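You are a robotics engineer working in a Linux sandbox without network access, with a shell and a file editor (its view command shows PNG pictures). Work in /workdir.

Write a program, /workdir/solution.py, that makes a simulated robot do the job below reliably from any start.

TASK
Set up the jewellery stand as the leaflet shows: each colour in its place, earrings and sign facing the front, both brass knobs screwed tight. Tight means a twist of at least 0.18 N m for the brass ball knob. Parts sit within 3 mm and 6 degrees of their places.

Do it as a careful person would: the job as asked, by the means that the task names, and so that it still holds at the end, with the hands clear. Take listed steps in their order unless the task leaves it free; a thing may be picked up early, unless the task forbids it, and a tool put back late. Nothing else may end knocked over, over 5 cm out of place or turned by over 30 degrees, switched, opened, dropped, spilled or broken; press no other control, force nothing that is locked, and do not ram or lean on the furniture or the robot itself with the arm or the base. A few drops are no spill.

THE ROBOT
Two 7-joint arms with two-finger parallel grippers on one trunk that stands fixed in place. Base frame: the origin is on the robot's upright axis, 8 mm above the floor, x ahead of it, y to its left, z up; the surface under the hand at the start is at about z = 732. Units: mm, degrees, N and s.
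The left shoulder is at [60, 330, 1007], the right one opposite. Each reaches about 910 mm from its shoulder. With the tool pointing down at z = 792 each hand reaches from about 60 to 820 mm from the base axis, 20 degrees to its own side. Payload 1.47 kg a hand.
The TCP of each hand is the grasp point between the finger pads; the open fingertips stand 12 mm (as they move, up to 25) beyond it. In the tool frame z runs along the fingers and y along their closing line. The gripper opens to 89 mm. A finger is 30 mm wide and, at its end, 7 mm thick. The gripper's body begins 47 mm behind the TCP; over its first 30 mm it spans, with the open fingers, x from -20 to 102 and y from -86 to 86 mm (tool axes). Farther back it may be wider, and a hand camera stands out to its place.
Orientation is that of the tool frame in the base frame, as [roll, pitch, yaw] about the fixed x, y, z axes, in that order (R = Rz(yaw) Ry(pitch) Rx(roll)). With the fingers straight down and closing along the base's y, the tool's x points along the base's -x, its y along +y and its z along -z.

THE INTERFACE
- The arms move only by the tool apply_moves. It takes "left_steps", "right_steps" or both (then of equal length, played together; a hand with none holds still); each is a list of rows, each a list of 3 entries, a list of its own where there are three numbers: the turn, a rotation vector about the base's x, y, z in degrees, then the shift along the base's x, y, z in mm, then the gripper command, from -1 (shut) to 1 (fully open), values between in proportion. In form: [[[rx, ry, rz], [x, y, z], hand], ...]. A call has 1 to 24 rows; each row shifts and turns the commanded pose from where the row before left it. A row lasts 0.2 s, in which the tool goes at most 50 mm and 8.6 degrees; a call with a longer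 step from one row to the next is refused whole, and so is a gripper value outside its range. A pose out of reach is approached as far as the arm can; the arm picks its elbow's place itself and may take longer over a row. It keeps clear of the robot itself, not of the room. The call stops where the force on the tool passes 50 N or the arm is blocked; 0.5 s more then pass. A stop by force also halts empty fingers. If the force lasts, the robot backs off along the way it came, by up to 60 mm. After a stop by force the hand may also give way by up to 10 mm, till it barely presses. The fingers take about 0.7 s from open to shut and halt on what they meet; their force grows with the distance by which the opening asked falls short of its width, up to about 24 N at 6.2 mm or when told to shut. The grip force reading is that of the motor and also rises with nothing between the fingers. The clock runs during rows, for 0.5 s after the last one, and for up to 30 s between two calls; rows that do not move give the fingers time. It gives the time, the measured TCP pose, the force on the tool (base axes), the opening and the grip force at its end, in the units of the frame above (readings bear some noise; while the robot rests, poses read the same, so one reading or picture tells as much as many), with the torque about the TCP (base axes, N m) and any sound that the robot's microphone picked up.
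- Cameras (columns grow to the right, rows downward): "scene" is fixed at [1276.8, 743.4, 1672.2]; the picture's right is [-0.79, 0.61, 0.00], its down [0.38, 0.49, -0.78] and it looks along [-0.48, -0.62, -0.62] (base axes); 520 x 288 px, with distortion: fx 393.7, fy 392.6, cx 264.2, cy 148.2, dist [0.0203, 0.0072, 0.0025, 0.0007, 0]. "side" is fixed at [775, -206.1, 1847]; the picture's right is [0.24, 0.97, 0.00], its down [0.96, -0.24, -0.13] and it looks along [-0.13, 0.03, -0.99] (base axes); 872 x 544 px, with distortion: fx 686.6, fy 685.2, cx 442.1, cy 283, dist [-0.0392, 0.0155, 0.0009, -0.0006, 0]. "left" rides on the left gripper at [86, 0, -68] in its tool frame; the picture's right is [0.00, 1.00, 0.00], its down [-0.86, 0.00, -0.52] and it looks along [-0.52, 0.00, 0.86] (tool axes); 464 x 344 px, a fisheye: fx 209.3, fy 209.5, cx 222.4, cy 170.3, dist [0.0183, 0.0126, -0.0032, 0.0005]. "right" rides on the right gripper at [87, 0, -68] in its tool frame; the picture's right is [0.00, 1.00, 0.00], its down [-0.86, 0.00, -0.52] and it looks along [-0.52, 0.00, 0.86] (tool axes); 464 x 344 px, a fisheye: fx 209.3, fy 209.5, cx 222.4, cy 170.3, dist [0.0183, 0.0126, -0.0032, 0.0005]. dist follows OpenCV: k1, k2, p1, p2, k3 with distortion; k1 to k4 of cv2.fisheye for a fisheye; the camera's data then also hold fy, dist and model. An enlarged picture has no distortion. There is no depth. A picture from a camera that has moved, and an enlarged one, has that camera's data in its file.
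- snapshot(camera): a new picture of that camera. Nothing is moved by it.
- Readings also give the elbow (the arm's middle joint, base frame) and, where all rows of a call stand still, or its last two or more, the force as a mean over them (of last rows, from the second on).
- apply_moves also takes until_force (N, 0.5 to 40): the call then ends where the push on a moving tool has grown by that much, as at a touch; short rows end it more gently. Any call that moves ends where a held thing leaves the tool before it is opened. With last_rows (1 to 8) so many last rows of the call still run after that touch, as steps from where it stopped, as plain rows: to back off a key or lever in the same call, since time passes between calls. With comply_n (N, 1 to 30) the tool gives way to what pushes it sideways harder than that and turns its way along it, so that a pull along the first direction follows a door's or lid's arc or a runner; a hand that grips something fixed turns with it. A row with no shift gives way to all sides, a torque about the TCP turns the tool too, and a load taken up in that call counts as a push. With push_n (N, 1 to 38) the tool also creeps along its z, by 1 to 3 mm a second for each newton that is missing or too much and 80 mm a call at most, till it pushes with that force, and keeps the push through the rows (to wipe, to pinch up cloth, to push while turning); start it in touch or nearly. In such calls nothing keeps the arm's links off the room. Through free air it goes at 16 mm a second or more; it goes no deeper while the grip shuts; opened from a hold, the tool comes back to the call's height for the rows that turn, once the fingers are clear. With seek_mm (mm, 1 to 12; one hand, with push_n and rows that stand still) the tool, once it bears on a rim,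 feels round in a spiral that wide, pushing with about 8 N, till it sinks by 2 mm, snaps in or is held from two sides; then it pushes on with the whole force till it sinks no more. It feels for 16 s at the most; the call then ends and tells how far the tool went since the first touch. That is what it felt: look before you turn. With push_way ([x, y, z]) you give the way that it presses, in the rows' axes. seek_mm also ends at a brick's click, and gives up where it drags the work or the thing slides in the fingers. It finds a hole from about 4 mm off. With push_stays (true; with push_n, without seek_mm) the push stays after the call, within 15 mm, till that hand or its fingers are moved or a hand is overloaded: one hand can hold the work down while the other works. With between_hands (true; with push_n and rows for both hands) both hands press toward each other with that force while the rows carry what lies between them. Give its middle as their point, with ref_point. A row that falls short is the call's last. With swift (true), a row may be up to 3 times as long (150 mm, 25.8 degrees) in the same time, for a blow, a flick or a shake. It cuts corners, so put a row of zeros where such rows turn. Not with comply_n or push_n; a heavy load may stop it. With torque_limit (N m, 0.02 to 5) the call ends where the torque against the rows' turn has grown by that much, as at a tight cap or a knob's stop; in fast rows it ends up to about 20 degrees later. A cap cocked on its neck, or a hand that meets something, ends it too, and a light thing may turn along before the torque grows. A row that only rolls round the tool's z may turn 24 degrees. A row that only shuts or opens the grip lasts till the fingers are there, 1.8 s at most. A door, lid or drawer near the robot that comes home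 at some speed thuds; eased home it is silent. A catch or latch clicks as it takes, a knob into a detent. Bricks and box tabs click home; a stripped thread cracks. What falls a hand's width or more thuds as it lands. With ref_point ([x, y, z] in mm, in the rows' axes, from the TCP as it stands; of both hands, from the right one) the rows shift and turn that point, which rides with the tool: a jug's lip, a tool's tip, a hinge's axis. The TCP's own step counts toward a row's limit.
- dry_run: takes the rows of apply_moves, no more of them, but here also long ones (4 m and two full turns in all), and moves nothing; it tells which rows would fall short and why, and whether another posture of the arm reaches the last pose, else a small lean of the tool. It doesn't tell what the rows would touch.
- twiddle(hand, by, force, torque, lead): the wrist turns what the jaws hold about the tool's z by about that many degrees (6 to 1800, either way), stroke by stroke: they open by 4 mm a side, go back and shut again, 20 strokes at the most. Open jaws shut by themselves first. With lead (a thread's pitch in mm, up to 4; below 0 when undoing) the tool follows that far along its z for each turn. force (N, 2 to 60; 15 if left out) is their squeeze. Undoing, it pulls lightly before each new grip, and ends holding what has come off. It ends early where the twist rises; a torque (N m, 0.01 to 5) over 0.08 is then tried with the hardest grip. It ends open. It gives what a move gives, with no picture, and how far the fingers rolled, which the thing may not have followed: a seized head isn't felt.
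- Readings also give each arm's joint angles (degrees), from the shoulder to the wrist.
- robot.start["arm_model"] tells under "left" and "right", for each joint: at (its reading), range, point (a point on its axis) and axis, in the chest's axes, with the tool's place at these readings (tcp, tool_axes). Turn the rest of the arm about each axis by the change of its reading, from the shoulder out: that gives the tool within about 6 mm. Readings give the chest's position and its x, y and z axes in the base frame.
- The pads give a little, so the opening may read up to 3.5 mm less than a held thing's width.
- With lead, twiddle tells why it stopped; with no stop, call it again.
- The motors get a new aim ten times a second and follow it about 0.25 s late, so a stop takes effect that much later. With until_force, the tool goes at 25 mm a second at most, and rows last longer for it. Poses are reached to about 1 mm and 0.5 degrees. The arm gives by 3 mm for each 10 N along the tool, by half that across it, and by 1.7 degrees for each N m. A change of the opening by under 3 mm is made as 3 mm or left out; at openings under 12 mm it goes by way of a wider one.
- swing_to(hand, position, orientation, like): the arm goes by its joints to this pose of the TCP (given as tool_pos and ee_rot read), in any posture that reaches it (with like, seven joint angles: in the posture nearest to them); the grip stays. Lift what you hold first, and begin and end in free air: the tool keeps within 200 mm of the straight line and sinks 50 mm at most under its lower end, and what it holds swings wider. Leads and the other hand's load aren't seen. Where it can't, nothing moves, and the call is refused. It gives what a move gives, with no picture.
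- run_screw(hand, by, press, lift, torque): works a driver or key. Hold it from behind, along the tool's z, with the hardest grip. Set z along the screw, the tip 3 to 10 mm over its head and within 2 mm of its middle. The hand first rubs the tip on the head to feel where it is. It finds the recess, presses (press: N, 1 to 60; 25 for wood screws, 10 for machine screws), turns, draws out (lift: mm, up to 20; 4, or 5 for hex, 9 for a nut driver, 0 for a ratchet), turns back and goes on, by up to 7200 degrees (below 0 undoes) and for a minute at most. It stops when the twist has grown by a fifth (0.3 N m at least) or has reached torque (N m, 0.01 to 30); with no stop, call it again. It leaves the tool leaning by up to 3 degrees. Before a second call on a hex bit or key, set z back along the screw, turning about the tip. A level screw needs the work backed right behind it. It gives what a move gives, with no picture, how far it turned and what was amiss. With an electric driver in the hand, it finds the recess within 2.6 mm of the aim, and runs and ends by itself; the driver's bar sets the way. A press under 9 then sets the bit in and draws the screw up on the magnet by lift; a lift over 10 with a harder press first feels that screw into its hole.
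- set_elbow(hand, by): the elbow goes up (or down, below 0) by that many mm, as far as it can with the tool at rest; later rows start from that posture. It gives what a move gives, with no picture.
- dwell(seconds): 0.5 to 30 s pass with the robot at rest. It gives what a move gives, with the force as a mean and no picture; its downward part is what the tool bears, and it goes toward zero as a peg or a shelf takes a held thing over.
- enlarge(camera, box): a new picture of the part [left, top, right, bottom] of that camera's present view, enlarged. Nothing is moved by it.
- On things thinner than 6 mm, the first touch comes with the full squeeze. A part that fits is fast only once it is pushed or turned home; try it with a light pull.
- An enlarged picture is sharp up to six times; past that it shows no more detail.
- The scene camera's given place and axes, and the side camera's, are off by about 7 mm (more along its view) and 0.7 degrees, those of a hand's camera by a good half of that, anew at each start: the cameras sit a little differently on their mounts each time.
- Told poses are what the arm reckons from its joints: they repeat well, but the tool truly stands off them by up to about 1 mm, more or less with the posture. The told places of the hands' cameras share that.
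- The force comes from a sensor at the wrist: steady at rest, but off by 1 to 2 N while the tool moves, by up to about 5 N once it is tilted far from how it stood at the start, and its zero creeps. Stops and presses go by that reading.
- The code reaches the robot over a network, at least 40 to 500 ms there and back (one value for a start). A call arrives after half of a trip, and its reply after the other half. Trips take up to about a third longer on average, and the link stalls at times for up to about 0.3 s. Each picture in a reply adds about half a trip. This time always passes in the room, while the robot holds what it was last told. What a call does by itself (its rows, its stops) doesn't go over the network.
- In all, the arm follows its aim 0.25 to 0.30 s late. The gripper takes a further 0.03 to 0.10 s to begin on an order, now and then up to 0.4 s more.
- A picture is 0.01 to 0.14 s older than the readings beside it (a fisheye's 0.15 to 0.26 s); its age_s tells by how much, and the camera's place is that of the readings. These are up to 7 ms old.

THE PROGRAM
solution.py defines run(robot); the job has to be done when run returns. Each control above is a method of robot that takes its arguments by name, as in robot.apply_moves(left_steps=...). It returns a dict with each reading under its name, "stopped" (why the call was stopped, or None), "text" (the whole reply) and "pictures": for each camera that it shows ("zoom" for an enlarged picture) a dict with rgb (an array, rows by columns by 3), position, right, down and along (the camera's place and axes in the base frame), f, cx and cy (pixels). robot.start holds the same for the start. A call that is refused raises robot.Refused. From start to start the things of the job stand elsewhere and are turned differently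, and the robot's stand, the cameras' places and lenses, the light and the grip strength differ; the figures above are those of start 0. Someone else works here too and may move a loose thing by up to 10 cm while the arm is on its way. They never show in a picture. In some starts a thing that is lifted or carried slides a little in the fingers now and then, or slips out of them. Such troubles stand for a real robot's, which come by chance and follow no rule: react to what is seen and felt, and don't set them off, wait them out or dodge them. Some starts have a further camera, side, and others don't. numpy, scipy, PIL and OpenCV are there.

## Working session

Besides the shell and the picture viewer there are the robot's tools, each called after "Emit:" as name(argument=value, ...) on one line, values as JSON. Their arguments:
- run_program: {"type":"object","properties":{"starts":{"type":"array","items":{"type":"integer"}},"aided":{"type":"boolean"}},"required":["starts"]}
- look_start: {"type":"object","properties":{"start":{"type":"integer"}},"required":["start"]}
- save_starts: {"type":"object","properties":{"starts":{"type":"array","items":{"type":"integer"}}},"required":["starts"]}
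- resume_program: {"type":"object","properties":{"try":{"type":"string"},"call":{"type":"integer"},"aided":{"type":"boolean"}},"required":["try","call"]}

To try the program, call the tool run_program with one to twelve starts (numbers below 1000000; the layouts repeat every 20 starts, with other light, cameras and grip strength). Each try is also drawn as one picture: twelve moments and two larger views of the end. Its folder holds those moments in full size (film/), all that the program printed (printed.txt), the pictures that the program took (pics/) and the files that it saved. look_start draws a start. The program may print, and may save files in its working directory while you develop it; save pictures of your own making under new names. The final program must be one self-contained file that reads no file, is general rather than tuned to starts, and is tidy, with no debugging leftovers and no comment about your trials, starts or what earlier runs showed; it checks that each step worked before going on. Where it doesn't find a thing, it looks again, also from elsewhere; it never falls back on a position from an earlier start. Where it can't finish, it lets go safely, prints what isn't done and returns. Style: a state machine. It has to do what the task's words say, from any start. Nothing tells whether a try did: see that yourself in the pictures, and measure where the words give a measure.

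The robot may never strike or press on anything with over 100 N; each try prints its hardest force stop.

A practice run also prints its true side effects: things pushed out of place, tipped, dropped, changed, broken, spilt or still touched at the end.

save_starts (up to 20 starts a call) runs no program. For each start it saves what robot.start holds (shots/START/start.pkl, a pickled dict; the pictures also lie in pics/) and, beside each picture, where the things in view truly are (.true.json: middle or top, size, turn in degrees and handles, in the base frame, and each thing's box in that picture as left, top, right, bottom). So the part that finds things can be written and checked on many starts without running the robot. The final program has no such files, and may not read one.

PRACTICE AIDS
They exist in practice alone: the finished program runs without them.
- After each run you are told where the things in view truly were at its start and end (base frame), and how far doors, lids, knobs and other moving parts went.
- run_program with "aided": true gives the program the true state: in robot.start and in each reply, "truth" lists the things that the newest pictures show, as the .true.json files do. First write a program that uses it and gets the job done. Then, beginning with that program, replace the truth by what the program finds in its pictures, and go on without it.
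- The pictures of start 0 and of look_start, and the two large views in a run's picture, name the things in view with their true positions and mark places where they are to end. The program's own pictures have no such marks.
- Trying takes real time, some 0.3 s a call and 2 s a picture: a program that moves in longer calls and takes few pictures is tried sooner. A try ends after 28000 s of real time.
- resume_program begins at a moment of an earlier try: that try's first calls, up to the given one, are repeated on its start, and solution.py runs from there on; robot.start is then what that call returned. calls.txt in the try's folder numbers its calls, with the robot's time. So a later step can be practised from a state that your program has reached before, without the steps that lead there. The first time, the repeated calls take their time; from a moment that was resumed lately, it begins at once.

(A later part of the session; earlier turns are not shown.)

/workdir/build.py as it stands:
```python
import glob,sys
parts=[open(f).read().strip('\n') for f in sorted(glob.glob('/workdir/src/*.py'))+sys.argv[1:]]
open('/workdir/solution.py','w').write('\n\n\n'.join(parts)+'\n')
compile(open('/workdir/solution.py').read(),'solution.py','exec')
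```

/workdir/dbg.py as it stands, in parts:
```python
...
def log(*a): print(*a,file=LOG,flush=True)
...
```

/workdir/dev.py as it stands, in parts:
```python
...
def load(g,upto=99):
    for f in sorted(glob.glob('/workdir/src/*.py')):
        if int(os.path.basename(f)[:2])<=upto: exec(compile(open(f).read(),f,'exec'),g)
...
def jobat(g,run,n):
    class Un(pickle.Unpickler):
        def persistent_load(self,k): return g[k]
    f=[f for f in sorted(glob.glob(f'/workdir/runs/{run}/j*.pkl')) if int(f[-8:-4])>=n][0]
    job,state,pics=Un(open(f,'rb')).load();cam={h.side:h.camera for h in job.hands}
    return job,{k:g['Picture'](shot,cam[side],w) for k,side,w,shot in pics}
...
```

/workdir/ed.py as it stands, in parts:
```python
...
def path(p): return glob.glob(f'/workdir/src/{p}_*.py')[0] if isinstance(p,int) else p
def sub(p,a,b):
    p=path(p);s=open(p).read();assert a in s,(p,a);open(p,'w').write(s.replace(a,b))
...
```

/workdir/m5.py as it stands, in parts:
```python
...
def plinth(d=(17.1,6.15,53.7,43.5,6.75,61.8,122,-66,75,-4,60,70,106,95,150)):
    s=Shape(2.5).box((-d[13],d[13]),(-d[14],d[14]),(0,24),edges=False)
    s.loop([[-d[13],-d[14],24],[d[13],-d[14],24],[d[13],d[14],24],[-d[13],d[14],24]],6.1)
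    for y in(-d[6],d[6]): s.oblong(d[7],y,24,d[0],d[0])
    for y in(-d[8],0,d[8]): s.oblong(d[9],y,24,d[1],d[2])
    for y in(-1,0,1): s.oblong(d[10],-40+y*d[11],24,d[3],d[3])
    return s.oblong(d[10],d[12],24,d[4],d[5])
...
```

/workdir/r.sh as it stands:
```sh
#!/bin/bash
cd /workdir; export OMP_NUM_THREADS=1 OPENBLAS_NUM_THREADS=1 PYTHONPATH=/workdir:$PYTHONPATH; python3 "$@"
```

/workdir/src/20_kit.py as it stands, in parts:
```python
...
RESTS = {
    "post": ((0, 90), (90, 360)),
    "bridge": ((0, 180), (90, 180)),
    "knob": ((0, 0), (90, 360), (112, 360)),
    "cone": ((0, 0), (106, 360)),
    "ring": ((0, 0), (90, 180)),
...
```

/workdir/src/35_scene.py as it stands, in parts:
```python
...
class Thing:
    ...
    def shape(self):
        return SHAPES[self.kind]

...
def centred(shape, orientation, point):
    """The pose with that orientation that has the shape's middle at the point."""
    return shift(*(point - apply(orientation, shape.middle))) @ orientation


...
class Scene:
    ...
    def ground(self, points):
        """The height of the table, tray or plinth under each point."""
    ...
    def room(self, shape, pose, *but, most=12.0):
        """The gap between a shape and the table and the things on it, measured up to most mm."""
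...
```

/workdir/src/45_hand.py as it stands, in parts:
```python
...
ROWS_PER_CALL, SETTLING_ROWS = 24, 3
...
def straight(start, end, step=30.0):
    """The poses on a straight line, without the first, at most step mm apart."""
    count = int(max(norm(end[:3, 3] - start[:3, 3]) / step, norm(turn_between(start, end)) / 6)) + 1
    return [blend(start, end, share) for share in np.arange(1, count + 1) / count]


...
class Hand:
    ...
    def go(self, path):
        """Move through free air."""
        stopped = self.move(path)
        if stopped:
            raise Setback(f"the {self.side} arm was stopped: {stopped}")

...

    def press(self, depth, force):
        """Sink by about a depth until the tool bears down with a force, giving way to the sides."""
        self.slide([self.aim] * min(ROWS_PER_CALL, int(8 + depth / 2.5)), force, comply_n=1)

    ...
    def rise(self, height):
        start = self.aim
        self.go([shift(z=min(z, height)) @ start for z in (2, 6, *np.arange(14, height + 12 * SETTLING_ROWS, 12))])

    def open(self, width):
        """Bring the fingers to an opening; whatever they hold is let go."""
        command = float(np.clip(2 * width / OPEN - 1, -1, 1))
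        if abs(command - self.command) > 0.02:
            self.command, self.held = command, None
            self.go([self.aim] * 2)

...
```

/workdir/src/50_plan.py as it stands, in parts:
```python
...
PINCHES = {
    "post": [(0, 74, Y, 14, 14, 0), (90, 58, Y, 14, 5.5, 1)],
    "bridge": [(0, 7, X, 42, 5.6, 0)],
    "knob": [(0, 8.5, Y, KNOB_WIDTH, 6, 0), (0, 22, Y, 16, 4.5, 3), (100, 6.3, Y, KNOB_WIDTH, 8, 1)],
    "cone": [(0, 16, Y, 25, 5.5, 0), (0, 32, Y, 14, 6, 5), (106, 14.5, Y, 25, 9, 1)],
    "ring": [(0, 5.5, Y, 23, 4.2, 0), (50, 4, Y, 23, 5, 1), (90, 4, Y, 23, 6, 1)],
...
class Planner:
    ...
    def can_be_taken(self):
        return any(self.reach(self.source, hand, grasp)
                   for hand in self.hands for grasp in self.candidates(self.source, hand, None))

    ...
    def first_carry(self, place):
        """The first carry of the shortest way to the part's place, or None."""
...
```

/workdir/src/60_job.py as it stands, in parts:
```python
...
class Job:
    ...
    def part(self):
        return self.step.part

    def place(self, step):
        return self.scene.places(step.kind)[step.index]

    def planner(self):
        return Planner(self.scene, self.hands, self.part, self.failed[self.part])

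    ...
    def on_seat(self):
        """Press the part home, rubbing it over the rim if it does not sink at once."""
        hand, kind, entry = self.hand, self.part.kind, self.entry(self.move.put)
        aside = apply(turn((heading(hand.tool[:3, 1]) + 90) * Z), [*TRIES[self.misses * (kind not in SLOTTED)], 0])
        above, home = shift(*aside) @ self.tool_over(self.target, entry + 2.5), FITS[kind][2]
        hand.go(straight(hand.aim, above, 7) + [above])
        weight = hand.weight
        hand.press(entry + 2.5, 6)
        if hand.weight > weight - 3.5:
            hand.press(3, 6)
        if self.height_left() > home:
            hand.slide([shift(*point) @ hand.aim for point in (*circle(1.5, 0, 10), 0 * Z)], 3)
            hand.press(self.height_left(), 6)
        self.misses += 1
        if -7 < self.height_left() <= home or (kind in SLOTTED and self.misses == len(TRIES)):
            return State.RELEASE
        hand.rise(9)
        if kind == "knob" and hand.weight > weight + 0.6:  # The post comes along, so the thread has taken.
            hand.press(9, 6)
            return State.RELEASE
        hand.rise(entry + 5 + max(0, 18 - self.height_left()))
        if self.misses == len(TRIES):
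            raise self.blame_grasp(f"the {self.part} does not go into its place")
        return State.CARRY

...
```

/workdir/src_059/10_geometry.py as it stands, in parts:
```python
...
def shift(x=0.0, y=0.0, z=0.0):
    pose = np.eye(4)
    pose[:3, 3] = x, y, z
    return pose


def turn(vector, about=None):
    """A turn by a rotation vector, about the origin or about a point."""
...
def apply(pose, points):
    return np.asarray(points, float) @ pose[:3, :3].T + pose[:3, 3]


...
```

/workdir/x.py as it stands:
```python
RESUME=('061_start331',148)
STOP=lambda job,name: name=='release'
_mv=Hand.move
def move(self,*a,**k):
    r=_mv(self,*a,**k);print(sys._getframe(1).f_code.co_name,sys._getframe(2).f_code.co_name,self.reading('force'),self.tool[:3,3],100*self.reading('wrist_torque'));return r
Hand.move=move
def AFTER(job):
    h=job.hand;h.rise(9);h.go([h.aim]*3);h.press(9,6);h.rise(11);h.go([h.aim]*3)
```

```bash
cd /workdir && cat > /tmp/e.py <<'EOF'
from ed import *
sub(45,'''    def press(self, depth, force):''','''    def weigh(self):
        """The weight that the hand bears at rest, which reads more exactly than right after a move."""
        self.go([self.aim] * SETTLING_ROWS)
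        return self.weight

    def press(self, depth, force):''')
sub(60,'''        hand.go(straight(hand.aim, above, 7) + [above])
        weight = hand.weight
''','''        weight = hand.weigh()
        hand.go(straight(hand.aim, above, 7) + [above])
''')
sub(60,'''        hand.rise(9)
        if kind == "knob" and hand.weight > weight + 0.6:''','''        hand.rise(10)
        if kind == "knob" and hand.weigh() > weight + 0.6:''')
sub(60,'hand.press(9, 6)','hand.press(10, 6)')
EOF
PYTHONPATH=. python3 /tmp/e.py; cat > m81.py <<'EOF'
from dev import *
load(globals())
run=sys.argv[1];js=sorted(int(f[-8:-4]) for f in glob.glob(f'runs/{run}/j*.pkl'));Dz=[]
for n in sorted(int(os.path.basename(f)[1:5]) for f in glob.glob(f'runs/{run}/o*_align_*')):
    if n in js: sc=jobat(globals(),run,n)[0].scene;Dz.append(sc.plinth.pose[2,3]-sc.table)
print(run,np.sort(Dz)[[0,1,-2,-1]])
EOF
for r in $(ls -d runs/05[078]_* runs/06[01]_* | xargs -n1 basename); do echo $r; done | xargs -P4 -n1 ./r.sh m81.py 2>&1 | sort | paste - - -
cat > m82.py <<'EOF'
from dev import *
load(globals())
run,kind=sys.argv[1].split('@');extra=len(sys.argv)>2
if extra:
    PINCHES['knob'].append((100,14.5,X,30,8,6));PINCHES['cone'].append((106,22,X,50,8,8))
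n=[int(l.split()[0]) for l in open(f'runs/{run}/log.txt') if ' plan_'+kind in l and kind+'X' not in l][0]
job,_=jobat(globals(),run,n);sc=job.scene;part=job.part;rng=np.random.default_rng(1);bad=[];N=0;t0=time.time()
while N<24:
    x,y=rng.uniform(-150,110),rng.uniform(-190,190);tilt=rng.choice([t for t,_ in RESTS[kind][1:]])
    pt=apply(sc.plinth.pose,[x,y,0]);pose=centred(part.shape,turn(rng.uniform(0,360)*Z)@turn(tilt*Y),pt+40*Z)
    pose=shift(z=sc.ground(pt[None])[0]-apply(pose,part.shape.cloud)[:,2].min())@pose
    if sc.room(part.shape,shift(z=1)@pose,part)<0: continue
    part.pose=pose;N+=1;P=job.planner();m=P.first_carry(job.place(job.step))
    if not m: bad.append((round(x),round(y),int(P.can_be_taken())))
print(run,kind,extra,len(bad),'of',N,bad,'%.0fs'%(time.time()-t0))
EOF
grep -n "^POST_X\|POST_X," src/20_kit.py | head -2; nproc; for a in 061_start331@knob 061_start346@knob 061_start99@knob 058_start330@knob; do echo $a; done | timeout 550 xargs -P4 -n1 ./r.sh m82.py
```

```text
050_start92 [-1.31 -0.77  0.89  1.64]	050_start93 [-0.53 -0.43  0.38  0.48]	050_start95 [-0.38 -0.25  1.33  1.43]
050_start97 [-0.81 -0.44  0.13  0.22]	050_start98 [-0.51 -0.42  0.97  1.04]	050_start99 [-0.46 -0.44  0.69  0.73]
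057_start306 [-0.44 -0.34  0.5   0.59]	057_start308 [-0.42 -0.29  0.44  0.46]	057_start311 [-0.51 -0.45  0.57  1.08]
057_start312 [-0.64 -0.44  0.58  0.64]	057_start313 [-0.89 -0.7   0.45  0.71]	057_start314 [-0.27 -0.25  0.65  1.27]
058_start326 [-0.77 -0.47  0.59  0.61]	058_start327 [-0.56 -0.37  0.66  0.67]	058_start329 [-0.23 -0.16  0.51  0.68]
058_start330 [-0.53 -0.52  0.44  0.59]	058_start331 [-0.76 -0.5   1.05  1.38]	058_start332 [-0.45 -0.21  0.46  0.47]
060_start337 [-0.35 -0.35  0.85  0.88]	060_start346 [-2.15 -0.71  1.11  1.14]	061_start311 [-0.51  0.1   0.47  4.93]
061_start331 [-0.92 -0.5   0.11  0.84]	061_start337 [-0.1   0.    0.89  0.99]	061_start346 [0.   0.   0.56 0.74]
061_start92 [0.   0.   0.73 1.15]	061_start99 [-0.42 -0.09  0.58  0.62]	
11:POST_X, POST_YS = -66.0, (-122.0, 122.0)
75:    for x, ys, size in ((POST_X, POST_YS, (16.5, 16.5)), (SLOT_X, SLOT_YS, (5.5, 53)), (FRONT_X, POCKET_YS, (43, 43))):
2
061_start346 knob False 13 of 24 [(-17, 171, 0), (-69, -29, 0), (-44, 19, 0), (-10, -65, 0), (-71, -18, 0), (-77, -6, 0), (-108, 179, 0), (88, -175, 0), (-134, 54, 0), (-17, 96, 0), (-86, 102, 0), (66, -166, 0), (-52, -70, 0)] 234s
058_start330 knob False 14 of 24 [(-17, 171, 0), (-69, -29, 0), (-44, 19, 0), (-10, -65, 0), (-71, -18, 0), (-77, -6, 0), (-108, 179, 0), (88, -175, 0), (-134, 54, 0), (-17, 96, 0), (3, -181, 0), (-86, 102, 0), (66, -166, 0), (-52, -70, 0)] 296s
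061_start99 knob False 13 of 24 [(-17, 171, 0), (-69, -29, 0), (-44, 19, 0), (-10, -65, 0), (-71, -18, 0), (-77, -6, 0), (-17, 96, 0), (3, -181, 0), (-86, 102, 0), (66, -166, 0), (-52, -70, 0), (-51, 86, 0), (-61, 17, 0)] 360s
061_start331 knob False 11 of 24 [(-17, 171, 0), (-69, -29, 0), (-44, 19, 0), (-10, -65, 0), (-71, -18, 0), (-77, -6, 0), (-134, 54, 0), (-111, -7, 0), (-86, 102, 0), (-52, -70, 0), (-51, 86, 0)] 389s
```

```bash
cd /workdir && cat > m83.py <<'EOF'
import glob,re,numpy as np,collections
C=collections.Counter();runs=0
for f in sorted(glob.glob('runs/0[3-6]*/log.txt')):
    L=[l for l in open(f) if not l.startswith(' ')];pl=None
    if not any('survey' in l for l in L[:2]): continue
    runs+=1
    for i,l in enumerate(L):
        if ' survey_' in l and '[' in l: pl=np.array(l.split('[')[1].split(']')[0].split(),float)
        if 'slipped' in l:
            st=l.split()[1];C[re.sub(r'[\dX]','',st)]+=1
            nx=[m for m in L[i+1:i+4] if ' locate_' in m and '[' in m]
            if nx and pl is not None:
                p=np.array(nx[0].split('[')[1].split(']')[0].split(),float)-pl
                if abs(p[1])<210 and abs(p[0])<170 and 'post' not in st and 'X' not in st: print(f[5:-8],l.split()[0],st,p.round(),nx[0].split('tilt')[1].split()[0],'NOGRIP' if any('no grip' in m for m in L[i+1:i+5]) else '')
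print(runs,C)
EOF
python3 m83.py
```

```text
038_start71 703 carry_card2 [ -2. -81.  10.] 91 NOGRIP
042_start77 575 carry_pad0 [ 79. -96.  20.] 0 
048_start89 569 carry_pad0 [ 12. 198.   1.] 160 
048_start89 737 carry_sign0 [142. 164. -11.] 91 NOGRIP
058_start329 645 seat_pad1 [ 50. -49.  21.] 3 
058_start330 599 carry_sign0 [ 96. 198.  -1.] 94 
88 Counter({'carry_knob': 13, 'carry_post': 5, 'carry_ring': 5, 'grasp_card': 4, 'carry_pad': 4, 'carry_card': 4, 'carry_sign': 4, 'set_down_ring': 1, 'carry_bridge': 1, 'seat_pad': 1, 'grasp_knob': 1})
```

```bash
cd /workdir && sed -n '/def cone_/,/^def /p;/"cone":.*Shape/,+2p' src/20_kit.py; for a in 061_start331@knob 058_start330@knob; do echo $a 1; done | timeout 570 xargs -P2 -n2 ./r.sh m82.py
```

```text
    "cone": Shape(1.5).lathe((12.5, PEG), (12.5, COLLAR_TOP)).lathe((8.25, COLLAR_TOP), (3, 53))
                      .lathe((3.8, 0.5), (3.8, PEG)),
    "ring": ring_shape(),
058_start330 knob True 12 of 24 [(-17, 171, 0), (-69, -29, 0), (-44, 19, 0), (-71, -18, 0), (-77, -6, 0), (-108, 179, 0), (-134, 54, 0), (-17, 96, 0), (3, -181, 0), (-86, 102, 0), (66, -166, 0), (-52, -70, 0)] 237s
061_start331 knob True 9 of 24 [(-69, -29, 0), (-44, 19, 0), (-71, -18, 0), (-77, -6, 0), (-134, 54, 0), (-111, -7, 0), (-86, 102, 0), (-52, -70, 0), (-51, 86, 0)] 346s
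```

```bash
cd /workdir && sed -i "s/PINCHES\['knob'\].append((100,14.5,X,30,8,6));PINCHES\['cone'\].append((106,22,X,50,8,8))/PINCHES['knob']+=[(90,15,X,29.5,8,10),(108,15,X,31,6,10)]/" m82.py && for a in 061_start331@knob 058_start330@knob; do echo $a 1; done | timeout 575 xargs -P2 -n2 ./r.sh m82.py
```

```text
058_start330 knob True 12 of 24 [(-17, 171, 0), (-69, -29, 0), (-44, 19, 0), (-71, -18, 0), (-77, -6, 0), (-108, 179, 0), (-134, 54, 0), (-17, 96, 0), (3, -181, 0), (-86, 102, 0), (66, -166, 0), (-52, -70, 0)] 210s
061_start331 knob True 9 of 24 [(-69, -29, 0), (-44, 19, 0), (-71, -18, 0), (-77, -6, 0), (-134, 54, 0), (-111, -7, 0), (-86, 102, 0), (-52, -70, 0), (-51, 86, 0)] 314s
```

```bash
cd /workdir && : > x.py && python3 build.py && awk 'length>120{print FILENAME": "FNR}' solution.py; python3 -m pyflakes solution.py 2>&1 | head -5; sed -n '/def on_seat/,/def on_set_down/p' solution.py; ./r.sh -c "import solution" ; cp solution.py final_064.py; rm -rf src_064; cp -r src src_064; df -h /workdir | tail -1
```

```text
python3.13: No module named pyflakes
    def on_seat(self):
        """Press the part home, rubbing it over the rim if it does not sink at once."""
        hand, kind, entry = self.hand, self.part.kind, self.entry(self.move.put)
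        aside = apply(turn((heading(hand.tool[:3, 1]) + 90) * Z), [*TRIES[self.misses * (kind not in SLOTTED)], 0])
        above, home = shift(*aside) @ self.tool_over(self.target, entry + 2.5), FITS[kind][2]
        weight = hand.weigh()
        hand.go(straight(hand.aim, above, 7) + [above])
        hand.press(entry + 2.5, 6)
        if hand.weight > weight - 3.5:
            hand.press(3, 6)
        if self.height_left() > home:
            hand.slide([shift(*point) @ hand.aim for point in (*circle(1.5, 0, 10), 0 * Z)], 3)
            hand.press(self.height_left(), 6)
        self.misses += 1
        if -7 < self.height_left() <= home or (kind in SLOTTED and self.misses == len(TRIES)):
            return State.RELEASE
        hand.rise(10)
        if kind == "knob" and hand.weigh() > weight + 0.6:  # The post comes along, so the thread has taken.
            hand.press(10, 6)
            return State.RELEASE
        hand.rise(entry + 5 + max(0, 18 - self.height_left()))
        if self.misses == len(TRIES):
            raise self.blame_grasp(f"the {self.part} does not go into its place")
        return State.CARRY

    def on_set_down(self):
/dev/vda        252G   24G   58G  29% /
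```

Emit:
run_program(starts=[366,367,368,369,370,371])

```text
start 366: the program ran to its end; ended at 2682 s after 1049 calls; force stops 0; side effects: none; picture: runs/064_start366/film.png
truly, at the start (base frame, mm): cream display plinth middle [744.0, 31.0, 761.0], turned 99.0 degrees; square brass post middle [735.0, -466.0, 807.0], turned 98.0 degrees; square brass post middle [726.0, -407.0, 807.0], turned 98.0 degrees; walnut bridge middle [846.0, -334.0, 779.0], turned 98.0 degrees; grey ring cone middle [637.0, -392.0, 759.0], turned -61.0 degrees; wide gold ring middle [670.0, 305.0, 769.0], turned 99.0 degrees; pink earring card middle [586.0, 429.0, 786.0], turned 99.0 degrees; green brooch pad middle [735.0, 364.0, 776.0], turned 99.0 degrees; grey ring cone middle [699.0, -155.0, 759.0], turned 62.0 degrees; wide red ring middle [662.0, 356.0, 769.0], turned 99.0 degrees; blue earring card middle [615.0, 255.0, 786.0], turned 99.0 degrees; purple brooch pad middle [758.0, 436.0, 776.0], turned 16.0 degrees; grey ring cone middle [610.0, -274.0, 759.0], turned -83.0 degrees; wide teal ring middle [674.0, 207.0, 760.0], turned 37.0 degrees; yellow earring card middle [600.0, 342.0, 786.0], turned 99.0 degrees; orange brooch pad middle [749.0, 280.0, 776.0], turned 99.0 degrees
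truly, at the end (base frame, mm): cream display plinth middle [744.0, 31.0, 761.0], turned 99.0 degrees; square brass post middle [658.0, 141.0, 813.0], turned 97.0 degrees; square brass post middle [698.0, -100.0, 813.0], turned 97.0 degrees; walnut bridge middle [679.0, 20.0, 851.0], turned 100.0 degrees; grey ring cone middle [680.0, 20.0, 874.0], turned 146.0 degrees; wide gold ring middle [689.0, -42.0, 872.0], turned 97.0 degrees; pink earring card middle [756.0, -43.0, 792.0], turned 99.0 degrees; green brooch pad middle [821.0, -68.0, 778.0], turned 99.0 degrees; grey ring cone middle [670.0, 81.0, 874.0], turned -70.0 degrees; wide red ring middle [681.0, 20.0, 872.0], turned 76.0 degrees; blue earring card middle [744.0, 31.0, 792.0], turned 99.0 degrees; purple brooch pad middle [809.0, 1.0, 778.0], turned 9.0 degrees; grey ring cone middle [690.0, -41.0, 874.0], turned 57.0 degrees; wide teal ring middle [669.0, 81.0, 872.0], turned 72.0 degrees; yellow earring card middle [732.0, 105.0, 792.0], turned 99.0 degrees; orange brooch pad middle [798.0, 70.0, 778.0], turned 99.0 degrees
knob 2: tightened with 0.40 N m
knob 1: tightened with 0.30 N m
card 1: no grip takes the pink card to its place for now
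card 1: no grip takes the pink card to its place for now
card 1: no grip takes the pink card to its place for now
card 1: no grip takes the pink card to its place for now
card 1: the pink card is taking many moves
The stand is set up.

start 367: the program ran to its end; ended at 2844 s after 1255 calls; force stops 0; side effects: none; picture: runs/064_start367/film.png
truly, at the start (base frame, mm): cream display plinth middle [687.0, -4.0, 751.0], turned 87.0 degrees; square brass post middle [641.0, -459.0, 797.0], turned 91.0 degrees; square brass post middle [640.0, -399.0, 797.0], turned 91.0 degrees; walnut bridge middle [768.0, -342.0, 769.0], turned 91.0 degrees; grey ring cone middle [639.0, -339.0, 772.0], turned 91.0 degrees; wide gold ring middle [681.0, 284.0, 759.0], turned 91.0 degrees; pink earring card middle [616.0, 419.0, 776.0], turned 91.0 degrees; green brooch pad middle [755.0, 333.0, 766.0], turned 91.0 degrees; grey ring cone middle [589.0, -395.0, 765.0], turned 95.0 degrees; wide red ring middle [680.0, 336.0, 759.0], turned 91.0 degrees; blue earring card middle [619.0, 243.0, 776.0], turned 91.0 degrees; purple brooch pad middle [753.0, 418.0, 766.0], turned 91.0 degrees; grey ring cone middle [685.0, -549.0, 749.0], turned -125.0 degrees; wide teal ring middle [667.0, 231.0, 759.0], turned -17.0 degrees; yellow earring card middle [618.0, 331.0, 776.0], turned 91.0 degrees; orange brooch pad middle [756.0, 248.0, 766.0], turned 91.0 degrees
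truly, at the end (base frame, mm): cream display plinth middle [687.0, -4.0, 751.0], turned 87.0 degrees; square brass post middle [627.0, 121.0, 803.0], turned 86.0 degrees; square brass post middle [615.0, -123.0, 803.0], turned 85.0 degrees; walnut bridge middle [622.0, -1.0, 841.0], turned 87.0 degrees; grey ring cone middle [625.0, 61.0, 864.0], turned 124.0 degrees; wide gold ring middle [619.0, -64.0, 862.0], turned 63.0 degrees; pink earring card middle [683.0, -80.0, 782.0], turned 87.0 degrees; green brooch pad middle [742.0, -117.0, 768.0], turned 87.0 degrees; grey ring cone middle [623.0, -1.0, 864.0], turned 121.0 degrees; wide red ring middle [623.0, -2.0, 862.0], turned 72.0 degrees; blue earring card middle [688.0, -4.0, 782.0], turned 87.0 degrees; purple brooch pad middle [745.0, -47.0, 768.0], turned 88.0 degrees; grey ring cone middle [619.0, -63.0, 864.0], turned -40.0 degrees; wide teal ring middle [626.0, 60.0, 862.0], turned -37.0 degrees; yellow earring card middle [691.0, 70.0, 782.0], turned 87.0 degrees; orange brooch pad middle [748.0, 23.0, 768.0], turned 87.0 degrees
knob 2: tightened with 0.37 N m
knob 1: tightened with 0.39 N m
ring 2: the red ring is nowhere to be seen
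ring 2: the red ring is nowhere to be seen
ring 2: the red ring is nowhere to be seen
ring 2: the red ring is nowhere to be seen
The stand is set up.

start 368: the program ran to its end; ended at 1885 s after 794 calls; force stops 0; side effects: none; picture: runs/064_start368/film.png
truly, at the start (base frame, mm): cream display plinth middle [723.0, 135.0, 760.0], turned 98.0 degrees; square brass post middle [704.0, -332.0, 807.0], turned 98.0 degrees; square brass post middle [696.0, -272.0, 807.0], turned 98.0 degrees; walnut bridge middle [816.0, -200.0, 778.0], turned 98.0 degrees; grey ring cone middle [760.0, -379.0, 775.0], turned 5.0 degrees; wide gold ring middle [661.0, 385.0, 769.0], turned -139.0 degrees; pink earring card middle [578.0, 537.0, 785.0], turned 98.0 degrees; green brooch pad middle [725.0, 468.0, 776.0], turned 98.0 degrees; grey ring cone middle [654.0, -317.0, 775.0], turned -78.0 degrees; wide red ring middle [669.0, 430.0, 769.0], turned 122.0 degrees; blue earring card middle [601.0, 363.0, 785.0], turned 98.0 degrees; purple brooch pad middle [713.0, 553.0, 776.0], turned 98.0 degrees; grey ring cone middle [633.0, -58.0, 775.0], turned -111.0 degrees; wide teal ring middle [680.0, 317.0, 760.0], turned 40.0 degrees; yellow earring card middle [589.0, 450.0, 785.0], turned 98.0 degrees; orange brooch pad middle [736.0, 384.0, 776.0], turned 98.0 degrees
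truly, at the end (base frame, mm): cream display plinth middle [723.0, 135.0, 760.0], turned 98.0 degrees; square brass post middle [641.0, 248.0, 813.0], turned 98.0 degrees; square brass post middle [674.0, 5.0, 813.0], turned 96.0 degrees; walnut bridge middle [658.0, 128.0, 850.0], turned 97.0 degrees; grey ring cone middle [666.0, 66.0, 874.0], turned 114.0 degrees; wide gold ring middle [667.0, 66.0, 871.0], turned 142.0 degrees; pink earring card middle [733.0, 61.0, 791.0], turned 98.0 degrees; green brooch pad middle [797.0, 34.0, 778.0], turned 7.0 degrees; grey ring cone middle [650.0, 189.0, 874.0], turned -51.0 degrees; wide red ring middle [659.0, 127.0, 871.0], turned 87.0 degrees; blue earring card middle [723.0, 135.0, 791.0], turned 98.0 degrees; purple brooch pad middle [787.0, 104.0, 778.0], turned 98.0 degrees; grey ring cone middle [658.0, 127.0, 874.0], turned -52.0 degrees; wide teal ring middle [650.0, 188.0, 871.0], turned 83.0 degrees; yellow earring card middle [713.0, 209.0, 791.0], turned 98.0 degrees; orange brooch pad middle [778.0, 173.0, 778.0], turned 98.0 degrees
clearing away the gold knob: the gold knob is no longer where it was
knob 2: tightened with 0.27 N m
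knob 1: tightened with 0.28 N m
The stand is set up.

start 369: the program ran to its end; ended at 2099 s after 850 calls; force stops 0; side effects: none; picture: runs/064_start369/film.png
truly, at the start (base frame, mm): cream display plinth middle [676.0, -119.0, 749.0], turned 81.0 degrees; square brass post middle [577.0, -541.0, 796.0], turned 80.0 degrees; square brass post middle [586.0, -482.0, 796.0], turned 80.0 degrees; walnut bridge middle [723.0, -449.0, 767.0], turned 80.0 degrees; grey ring cone middle [494.0, -451.0, 747.0], turned -124.0 degrees; wide gold ring middle [751.0, 182.0, 758.0], turned 80.0 degrees; pink earring card middle [712.0, 326.0, 774.0], turned 80.0 degrees; green brooch pad middle [832.0, 217.0, 765.0], turned 80.0 degrees; grey ring cone middle [605.0, -369.0, 771.0], turned 80.0 degrees; wide red ring middle [743.0, 230.0, 758.0], turned 49.0 degrees; blue earring card middle [683.0, 153.0, 774.0], turned 80.0 degrees; purple brooch pad middle [846.0, 301.0, 765.0], turned 80.0 degrees; grey ring cone middle [565.0, -321.0, 764.0], turned 64.0 degrees; wide teal ring middle [743.0, 131.0, 758.0], turned 80.0 degrees; yellow earring card middle [697.0, 240.0, 774.0], turned 80.0 degrees; orange brooch pad middle [818.0, 133.0, 765.0], turned 80.0 degrees
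truly, at the end (base frame, mm): cream display plinth middle [676.0, -119.0, 749.0], turned 81.0 degrees; square brass post middle [592.0, -229.0, 802.0], turned 79.0 degrees; square brass post middle [630.0, 12.0, 802.0], turned 79.0 degrees; walnut bridge middle [612.0, -108.0, 839.0], turned 81.0 degrees; grey ring cone middle [602.0, -170.0, 863.0], turned 36.0 degrees; wide gold ring middle [602.0, -170.0, 860.0], turned 40.0 degrees; pink earring card middle [665.0, -193.0, 780.0], turned 81.0 degrees; green brooch pad middle [718.0, -237.0, 767.0], turned -99.0 degrees; grey ring cone middle [612.0, -108.0, 863.0], turned 104.0 degrees; wide red ring middle [612.0, -109.0, 860.0], turned 20.0 degrees; blue earring card middle [676.0, -118.0, 780.0], turned 81.0 degrees; purple brooch pad middle [729.0, -168.0, 767.0], turned -99.0 degrees; grey ring cone middle [622.0, -46.0, 863.0], turned 95.0 degrees; wide teal ring middle [621.0, -47.0, 860.0], turned 57.0 degrees; yellow earring card middle [688.0, -45.0, 780.0], turned 81.0 degrees; orange brooch pad middle [741.0, -99.0, 767.0], turned 81.0 degrees
knob 2: tightened with 0.32 N m
knob 1: tightened with 0.34 N m
The stand is set up.

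start 370: the program ran to its end; ended at 1744 s after 763 calls; force stops 0; side effects: none; picture: runs/064_start370/film.png
truly, at the start (base frame, mm): cream display plinth middle [670.0, -35.0, 760.0], turned 94.0 degrees; square brass post middle [621.0, -499.0, 807.0], turned 94.0 degrees; square brass post middle [617.0, -439.0, 807.0], turned 94.0 degrees; walnut bridge middle [742.0, -375.0, 778.0], turned 94.0 degrees; grey ring cone middle [562.0, -363.0, 775.0], turned -176.0 degrees; wide gold ring middle [623.0, 245.0, 769.0], turned 94.0 degrees; pink earring card middle [551.0, 376.0, 785.0], turned 94.0 degrees; green brooch pad middle [704.0, 301.0, 776.0], turned 105.0 degrees; grey ring cone middle [609.0, -324.0, 782.0], turned 94.0 degrees; wide red ring middle [598.0, 310.0, 769.0], turned 27.0 degrees; blue earring card middle [563.0, 201.0, 785.0], turned 94.0 degrees; purple brooch pad middle [687.0, 383.0, 776.0], turned 94.0 degrees; grey ring cone middle [560.0, -224.0, 775.0], turned 102.0 degrees; wide teal ring middle [608.0, 191.0, 769.0], turned 97.0 degrees; yellow earring card middle [557.0, 288.0, 785.0], turned 94.0 degrees; orange brooch pad middle [699.0, 213.0, 776.0], turned 94.0 degrees
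truly, at the end (base frame, mm): cream display plinth middle [670.0, -35.0, 760.0], turned 94.0 degrees; square brass post middle [596.0, 82.0, 813.0], turned 92.0 degrees; square brass post middle [612.0, -161.0, 813.0], turned 92.0 degrees; walnut bridge middle [605.0, -40.0, 850.0], turned 94.0 degrees; grey ring cone middle [610.0, -102.0, 874.0], turned -162.0 degrees; wide gold ring middle [609.0, -102.0, 872.0], turned 62.0 degrees; pink earring card middle [675.0, -109.0, 791.0], turned 94.0 degrees; green brooch pad middle [737.0, -141.0, 778.0], turned 94.0 degrees; grey ring cone middle [601.0, 22.0, 874.0], turned 124.0 degrees; wide red ring middle [605.0, -40.0, 872.0], turned -54.0 degrees; blue earring card middle [670.0, -35.0, 791.0], turned 94.0 degrees; purple brooch pad middle [733.0, -70.0, 778.0], turned 3.0 degrees; grey ring cone middle [605.0, -40.0, 874.0], turned 143.0 degrees; wide teal ring middle [601.0, 22.0, 872.0], turned 69.0 degrees; yellow earring card middle [665.0, 40.0, 791.0], turned 94.0 degrees; orange brooch pad middle [728.0, 0.0, 778.0], turned 94.0 degrees
knob 2: tightened with 0.28 N m
knob 1: tightened with 0.25 N m
The stand is set up.

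start 371: the program ran to its end; ended at 2195 s after 1017 calls; force stops 0; side effects: none; picture: runs/064_start371/film.png
truly, at the start (base frame, mm): cream display plinth middle [641.0, -117.0, 751.0], turned -106.0 degrees; square brass post middle [488.0, -549.0, 798.0], turned 67.0 degrees; square brass post middle [512.0, -494.0, 798.0], turned 67.0 degrees; walnut bridge middle [652.0, -495.0, 769.0], turned 67.0 degrees; grey ring cone middle [431.0, -442.0, 749.0], turned 55.0 degrees; wide gold ring middle [740.0, 142.0, 759.0], turned 75.0 degrees; pink earring card middle [714.0, 290.0, 776.0], turned 75.0 degrees; green brooch pad middle [819.0, 186.0, 767.0], turned 48.0 degrees; grey ring cone middle [414.0, -500.0, 749.0], turned 9.0 degrees; wide red ring middle [754.0, 193.0, 759.0], turned 75.0 degrees; blue earring card middle [669.0, 120.0, 776.0], turned 75.0 degrees; purple brooch pad middle [846.0, 252.0, 767.0], turned 75.0 degrees; grey ring cone middle [515.0, -282.0, 749.0], turned -133.0 degrees; wide teal ring middle [727.0, 92.0, 759.0], turned 75.0 degrees; yellow earring card middle [692.0, 205.0, 776.0], turned 75.0 degrees; orange brooch pad middle [802.0, 88.0, 767.0], turned 75.0 degrees
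truly, at the end (base frame, mm): cream display plinth middle [641.0, -117.0, 751.0], turned -106.0 degrees; square brass post middle [739.0, -18.0, 804.0], turned -108.0 degrees; square brass post middle [670.0, -252.0, 804.0], turned 71.0 degrees; walnut bridge middle [705.0, -135.0, 841.0], turned 74.0 degrees; grey ring cone middle [721.0, -75.0, 865.0], turned 93.0 degrees; wide gold ring middle [722.0, -75.0, 862.0], turned 95.0 degrees; pink earring card middle [662.0, -45.0, 782.0], turned -106.0 degrees; green brooch pad middle [615.0, 5.0, 769.0], turned -16.0 degrees; grey ring cone middle [688.0, -194.0, 865.0], turned 148.0 degrees; wide red ring middle [706.0, -135.0, 862.0], turned 23.0 degrees; blue earring card middle [641.0, -116.0, 782.0], turned -106.0 degrees; purple brooch pad middle [595.0, -62.0, 769.0], turned -17.0 degrees; grey ring cone middle [705.0, -135.0, 865.0], turned -43.0 degrees; wide teal ring middle [689.0, -195.0, 862.0], turned 24.0 degrees; yellow earring card middle [620.0, -188.0, 782.0], turned -106.0 degrees; orange brooch pad middle [575.0, -128.0, 769.0], turned 74.0 degrees
knob 1: tightened with 0.26 N m
knob 2: tightened with 0.39 N m
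The stand is set up.
```

```bash
cd /workdir && python3 fin.py 064; cat fin.py chk.py; ls runs/064_start367 | head; ls runs/064_start367/pics | wc -l; cat runs/064_start367/printed.txt
```

```text
import sys,glob,cv2,numpy as np,os
rows=[]
for run in sorted(glob.glob(f'runs/{sys.argv[1]}_*'),key=lambda r:int(r.split('start')[1])):
    fs=sorted(glob.glob(run+'/pics/*.png'),key=lambda f:int(os.path.basename(f).split('_')[0]))
    ims=[cv2.resize(cv2.imread(f),(330,330),interpolation=cv2.INTER_AREA) for f in (fs[-10],fs[-9],fs[-2],fs[-1])]
    e=cv2.imread(sorted(glob.glob(run+'/film/*.png'))[-1]);ims.append(cv2.resize(e,(int(330*e.shape[1]/e.shape[0]),330)))
    r=np.hstack(ims)[:,:1900];r=np.pad(r,((0,0),(0,1900-r.shape[1]),(0,0)));cv2.putText(r,run.split('start')[1],(3,22),0,.8,(0,0,255),2);rows.append(r)
for i in range(0,len(rows),3): cv2.imwrite(f'v/fin{i//3}.png',np.vstack(rows[i:i+3]))
import numpy as np,sys
np.set_printoptions(precision=1,suppress=True,linewidth=200)
N=['post','post','bridge']+['cone','ring','card','pad']*3
P={'post':[(-66,-122),(-66,122)],'bridge':[(-66,0)],'cone':[(-66,y) for y in(-62,0,62)],'card':[(-4*0,y) for y in(-75,0,75)],'pad':[(60,y) for y in(-110,-40,30)]};P['ring']=P['cone']
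for l in sys.stdin:
    if not l.strip(): continue
    v=[float(x) for x in l.split()];s,p,a=v[0],np.array(v[1:3]),v[3];q=np.reshape(v[4:],(-1,2))-p
    def offs(a):
        r=np.radians(a-90);loc=q@np.array([[np.cos(r),-np.sin(r)],[np.sin(r),np.cos(r)]])
        return np.array([min((x-np.array(c) for c in (P[n] if n in('post','bridge','cone') else [P[n][(i-3)//4]])),key=np.linalg.norm) for i,(n,x) in enumerate(zip(N,loc))])
    o=offs(a);d=np.linalg.norm(o,axis=1);cones=q[[3,7,11]]
    print(int(s),{n:round(float(max(x for m,x in zip(N,d) if m==n)),1) for n in P},'ring-cone',round(max(np.linalg.norm(cones-r,axis=1).min() for r in q[[4,8,12]]),1),'bridge',o[2])
calls.txt
film
film.png
pics
printed.txt
solution.py
684
knob 2: tightened with 0.37 N m
knob 1: tightened with 0.39 N m
ring 2: the red ring is nowhere to be seen
ring 2: the red ring is nowhere to be seen
ring 2: the red ring is nowhere to be seen
ring 2: the red ring is nowhere to be seen
The stand is set up.
```

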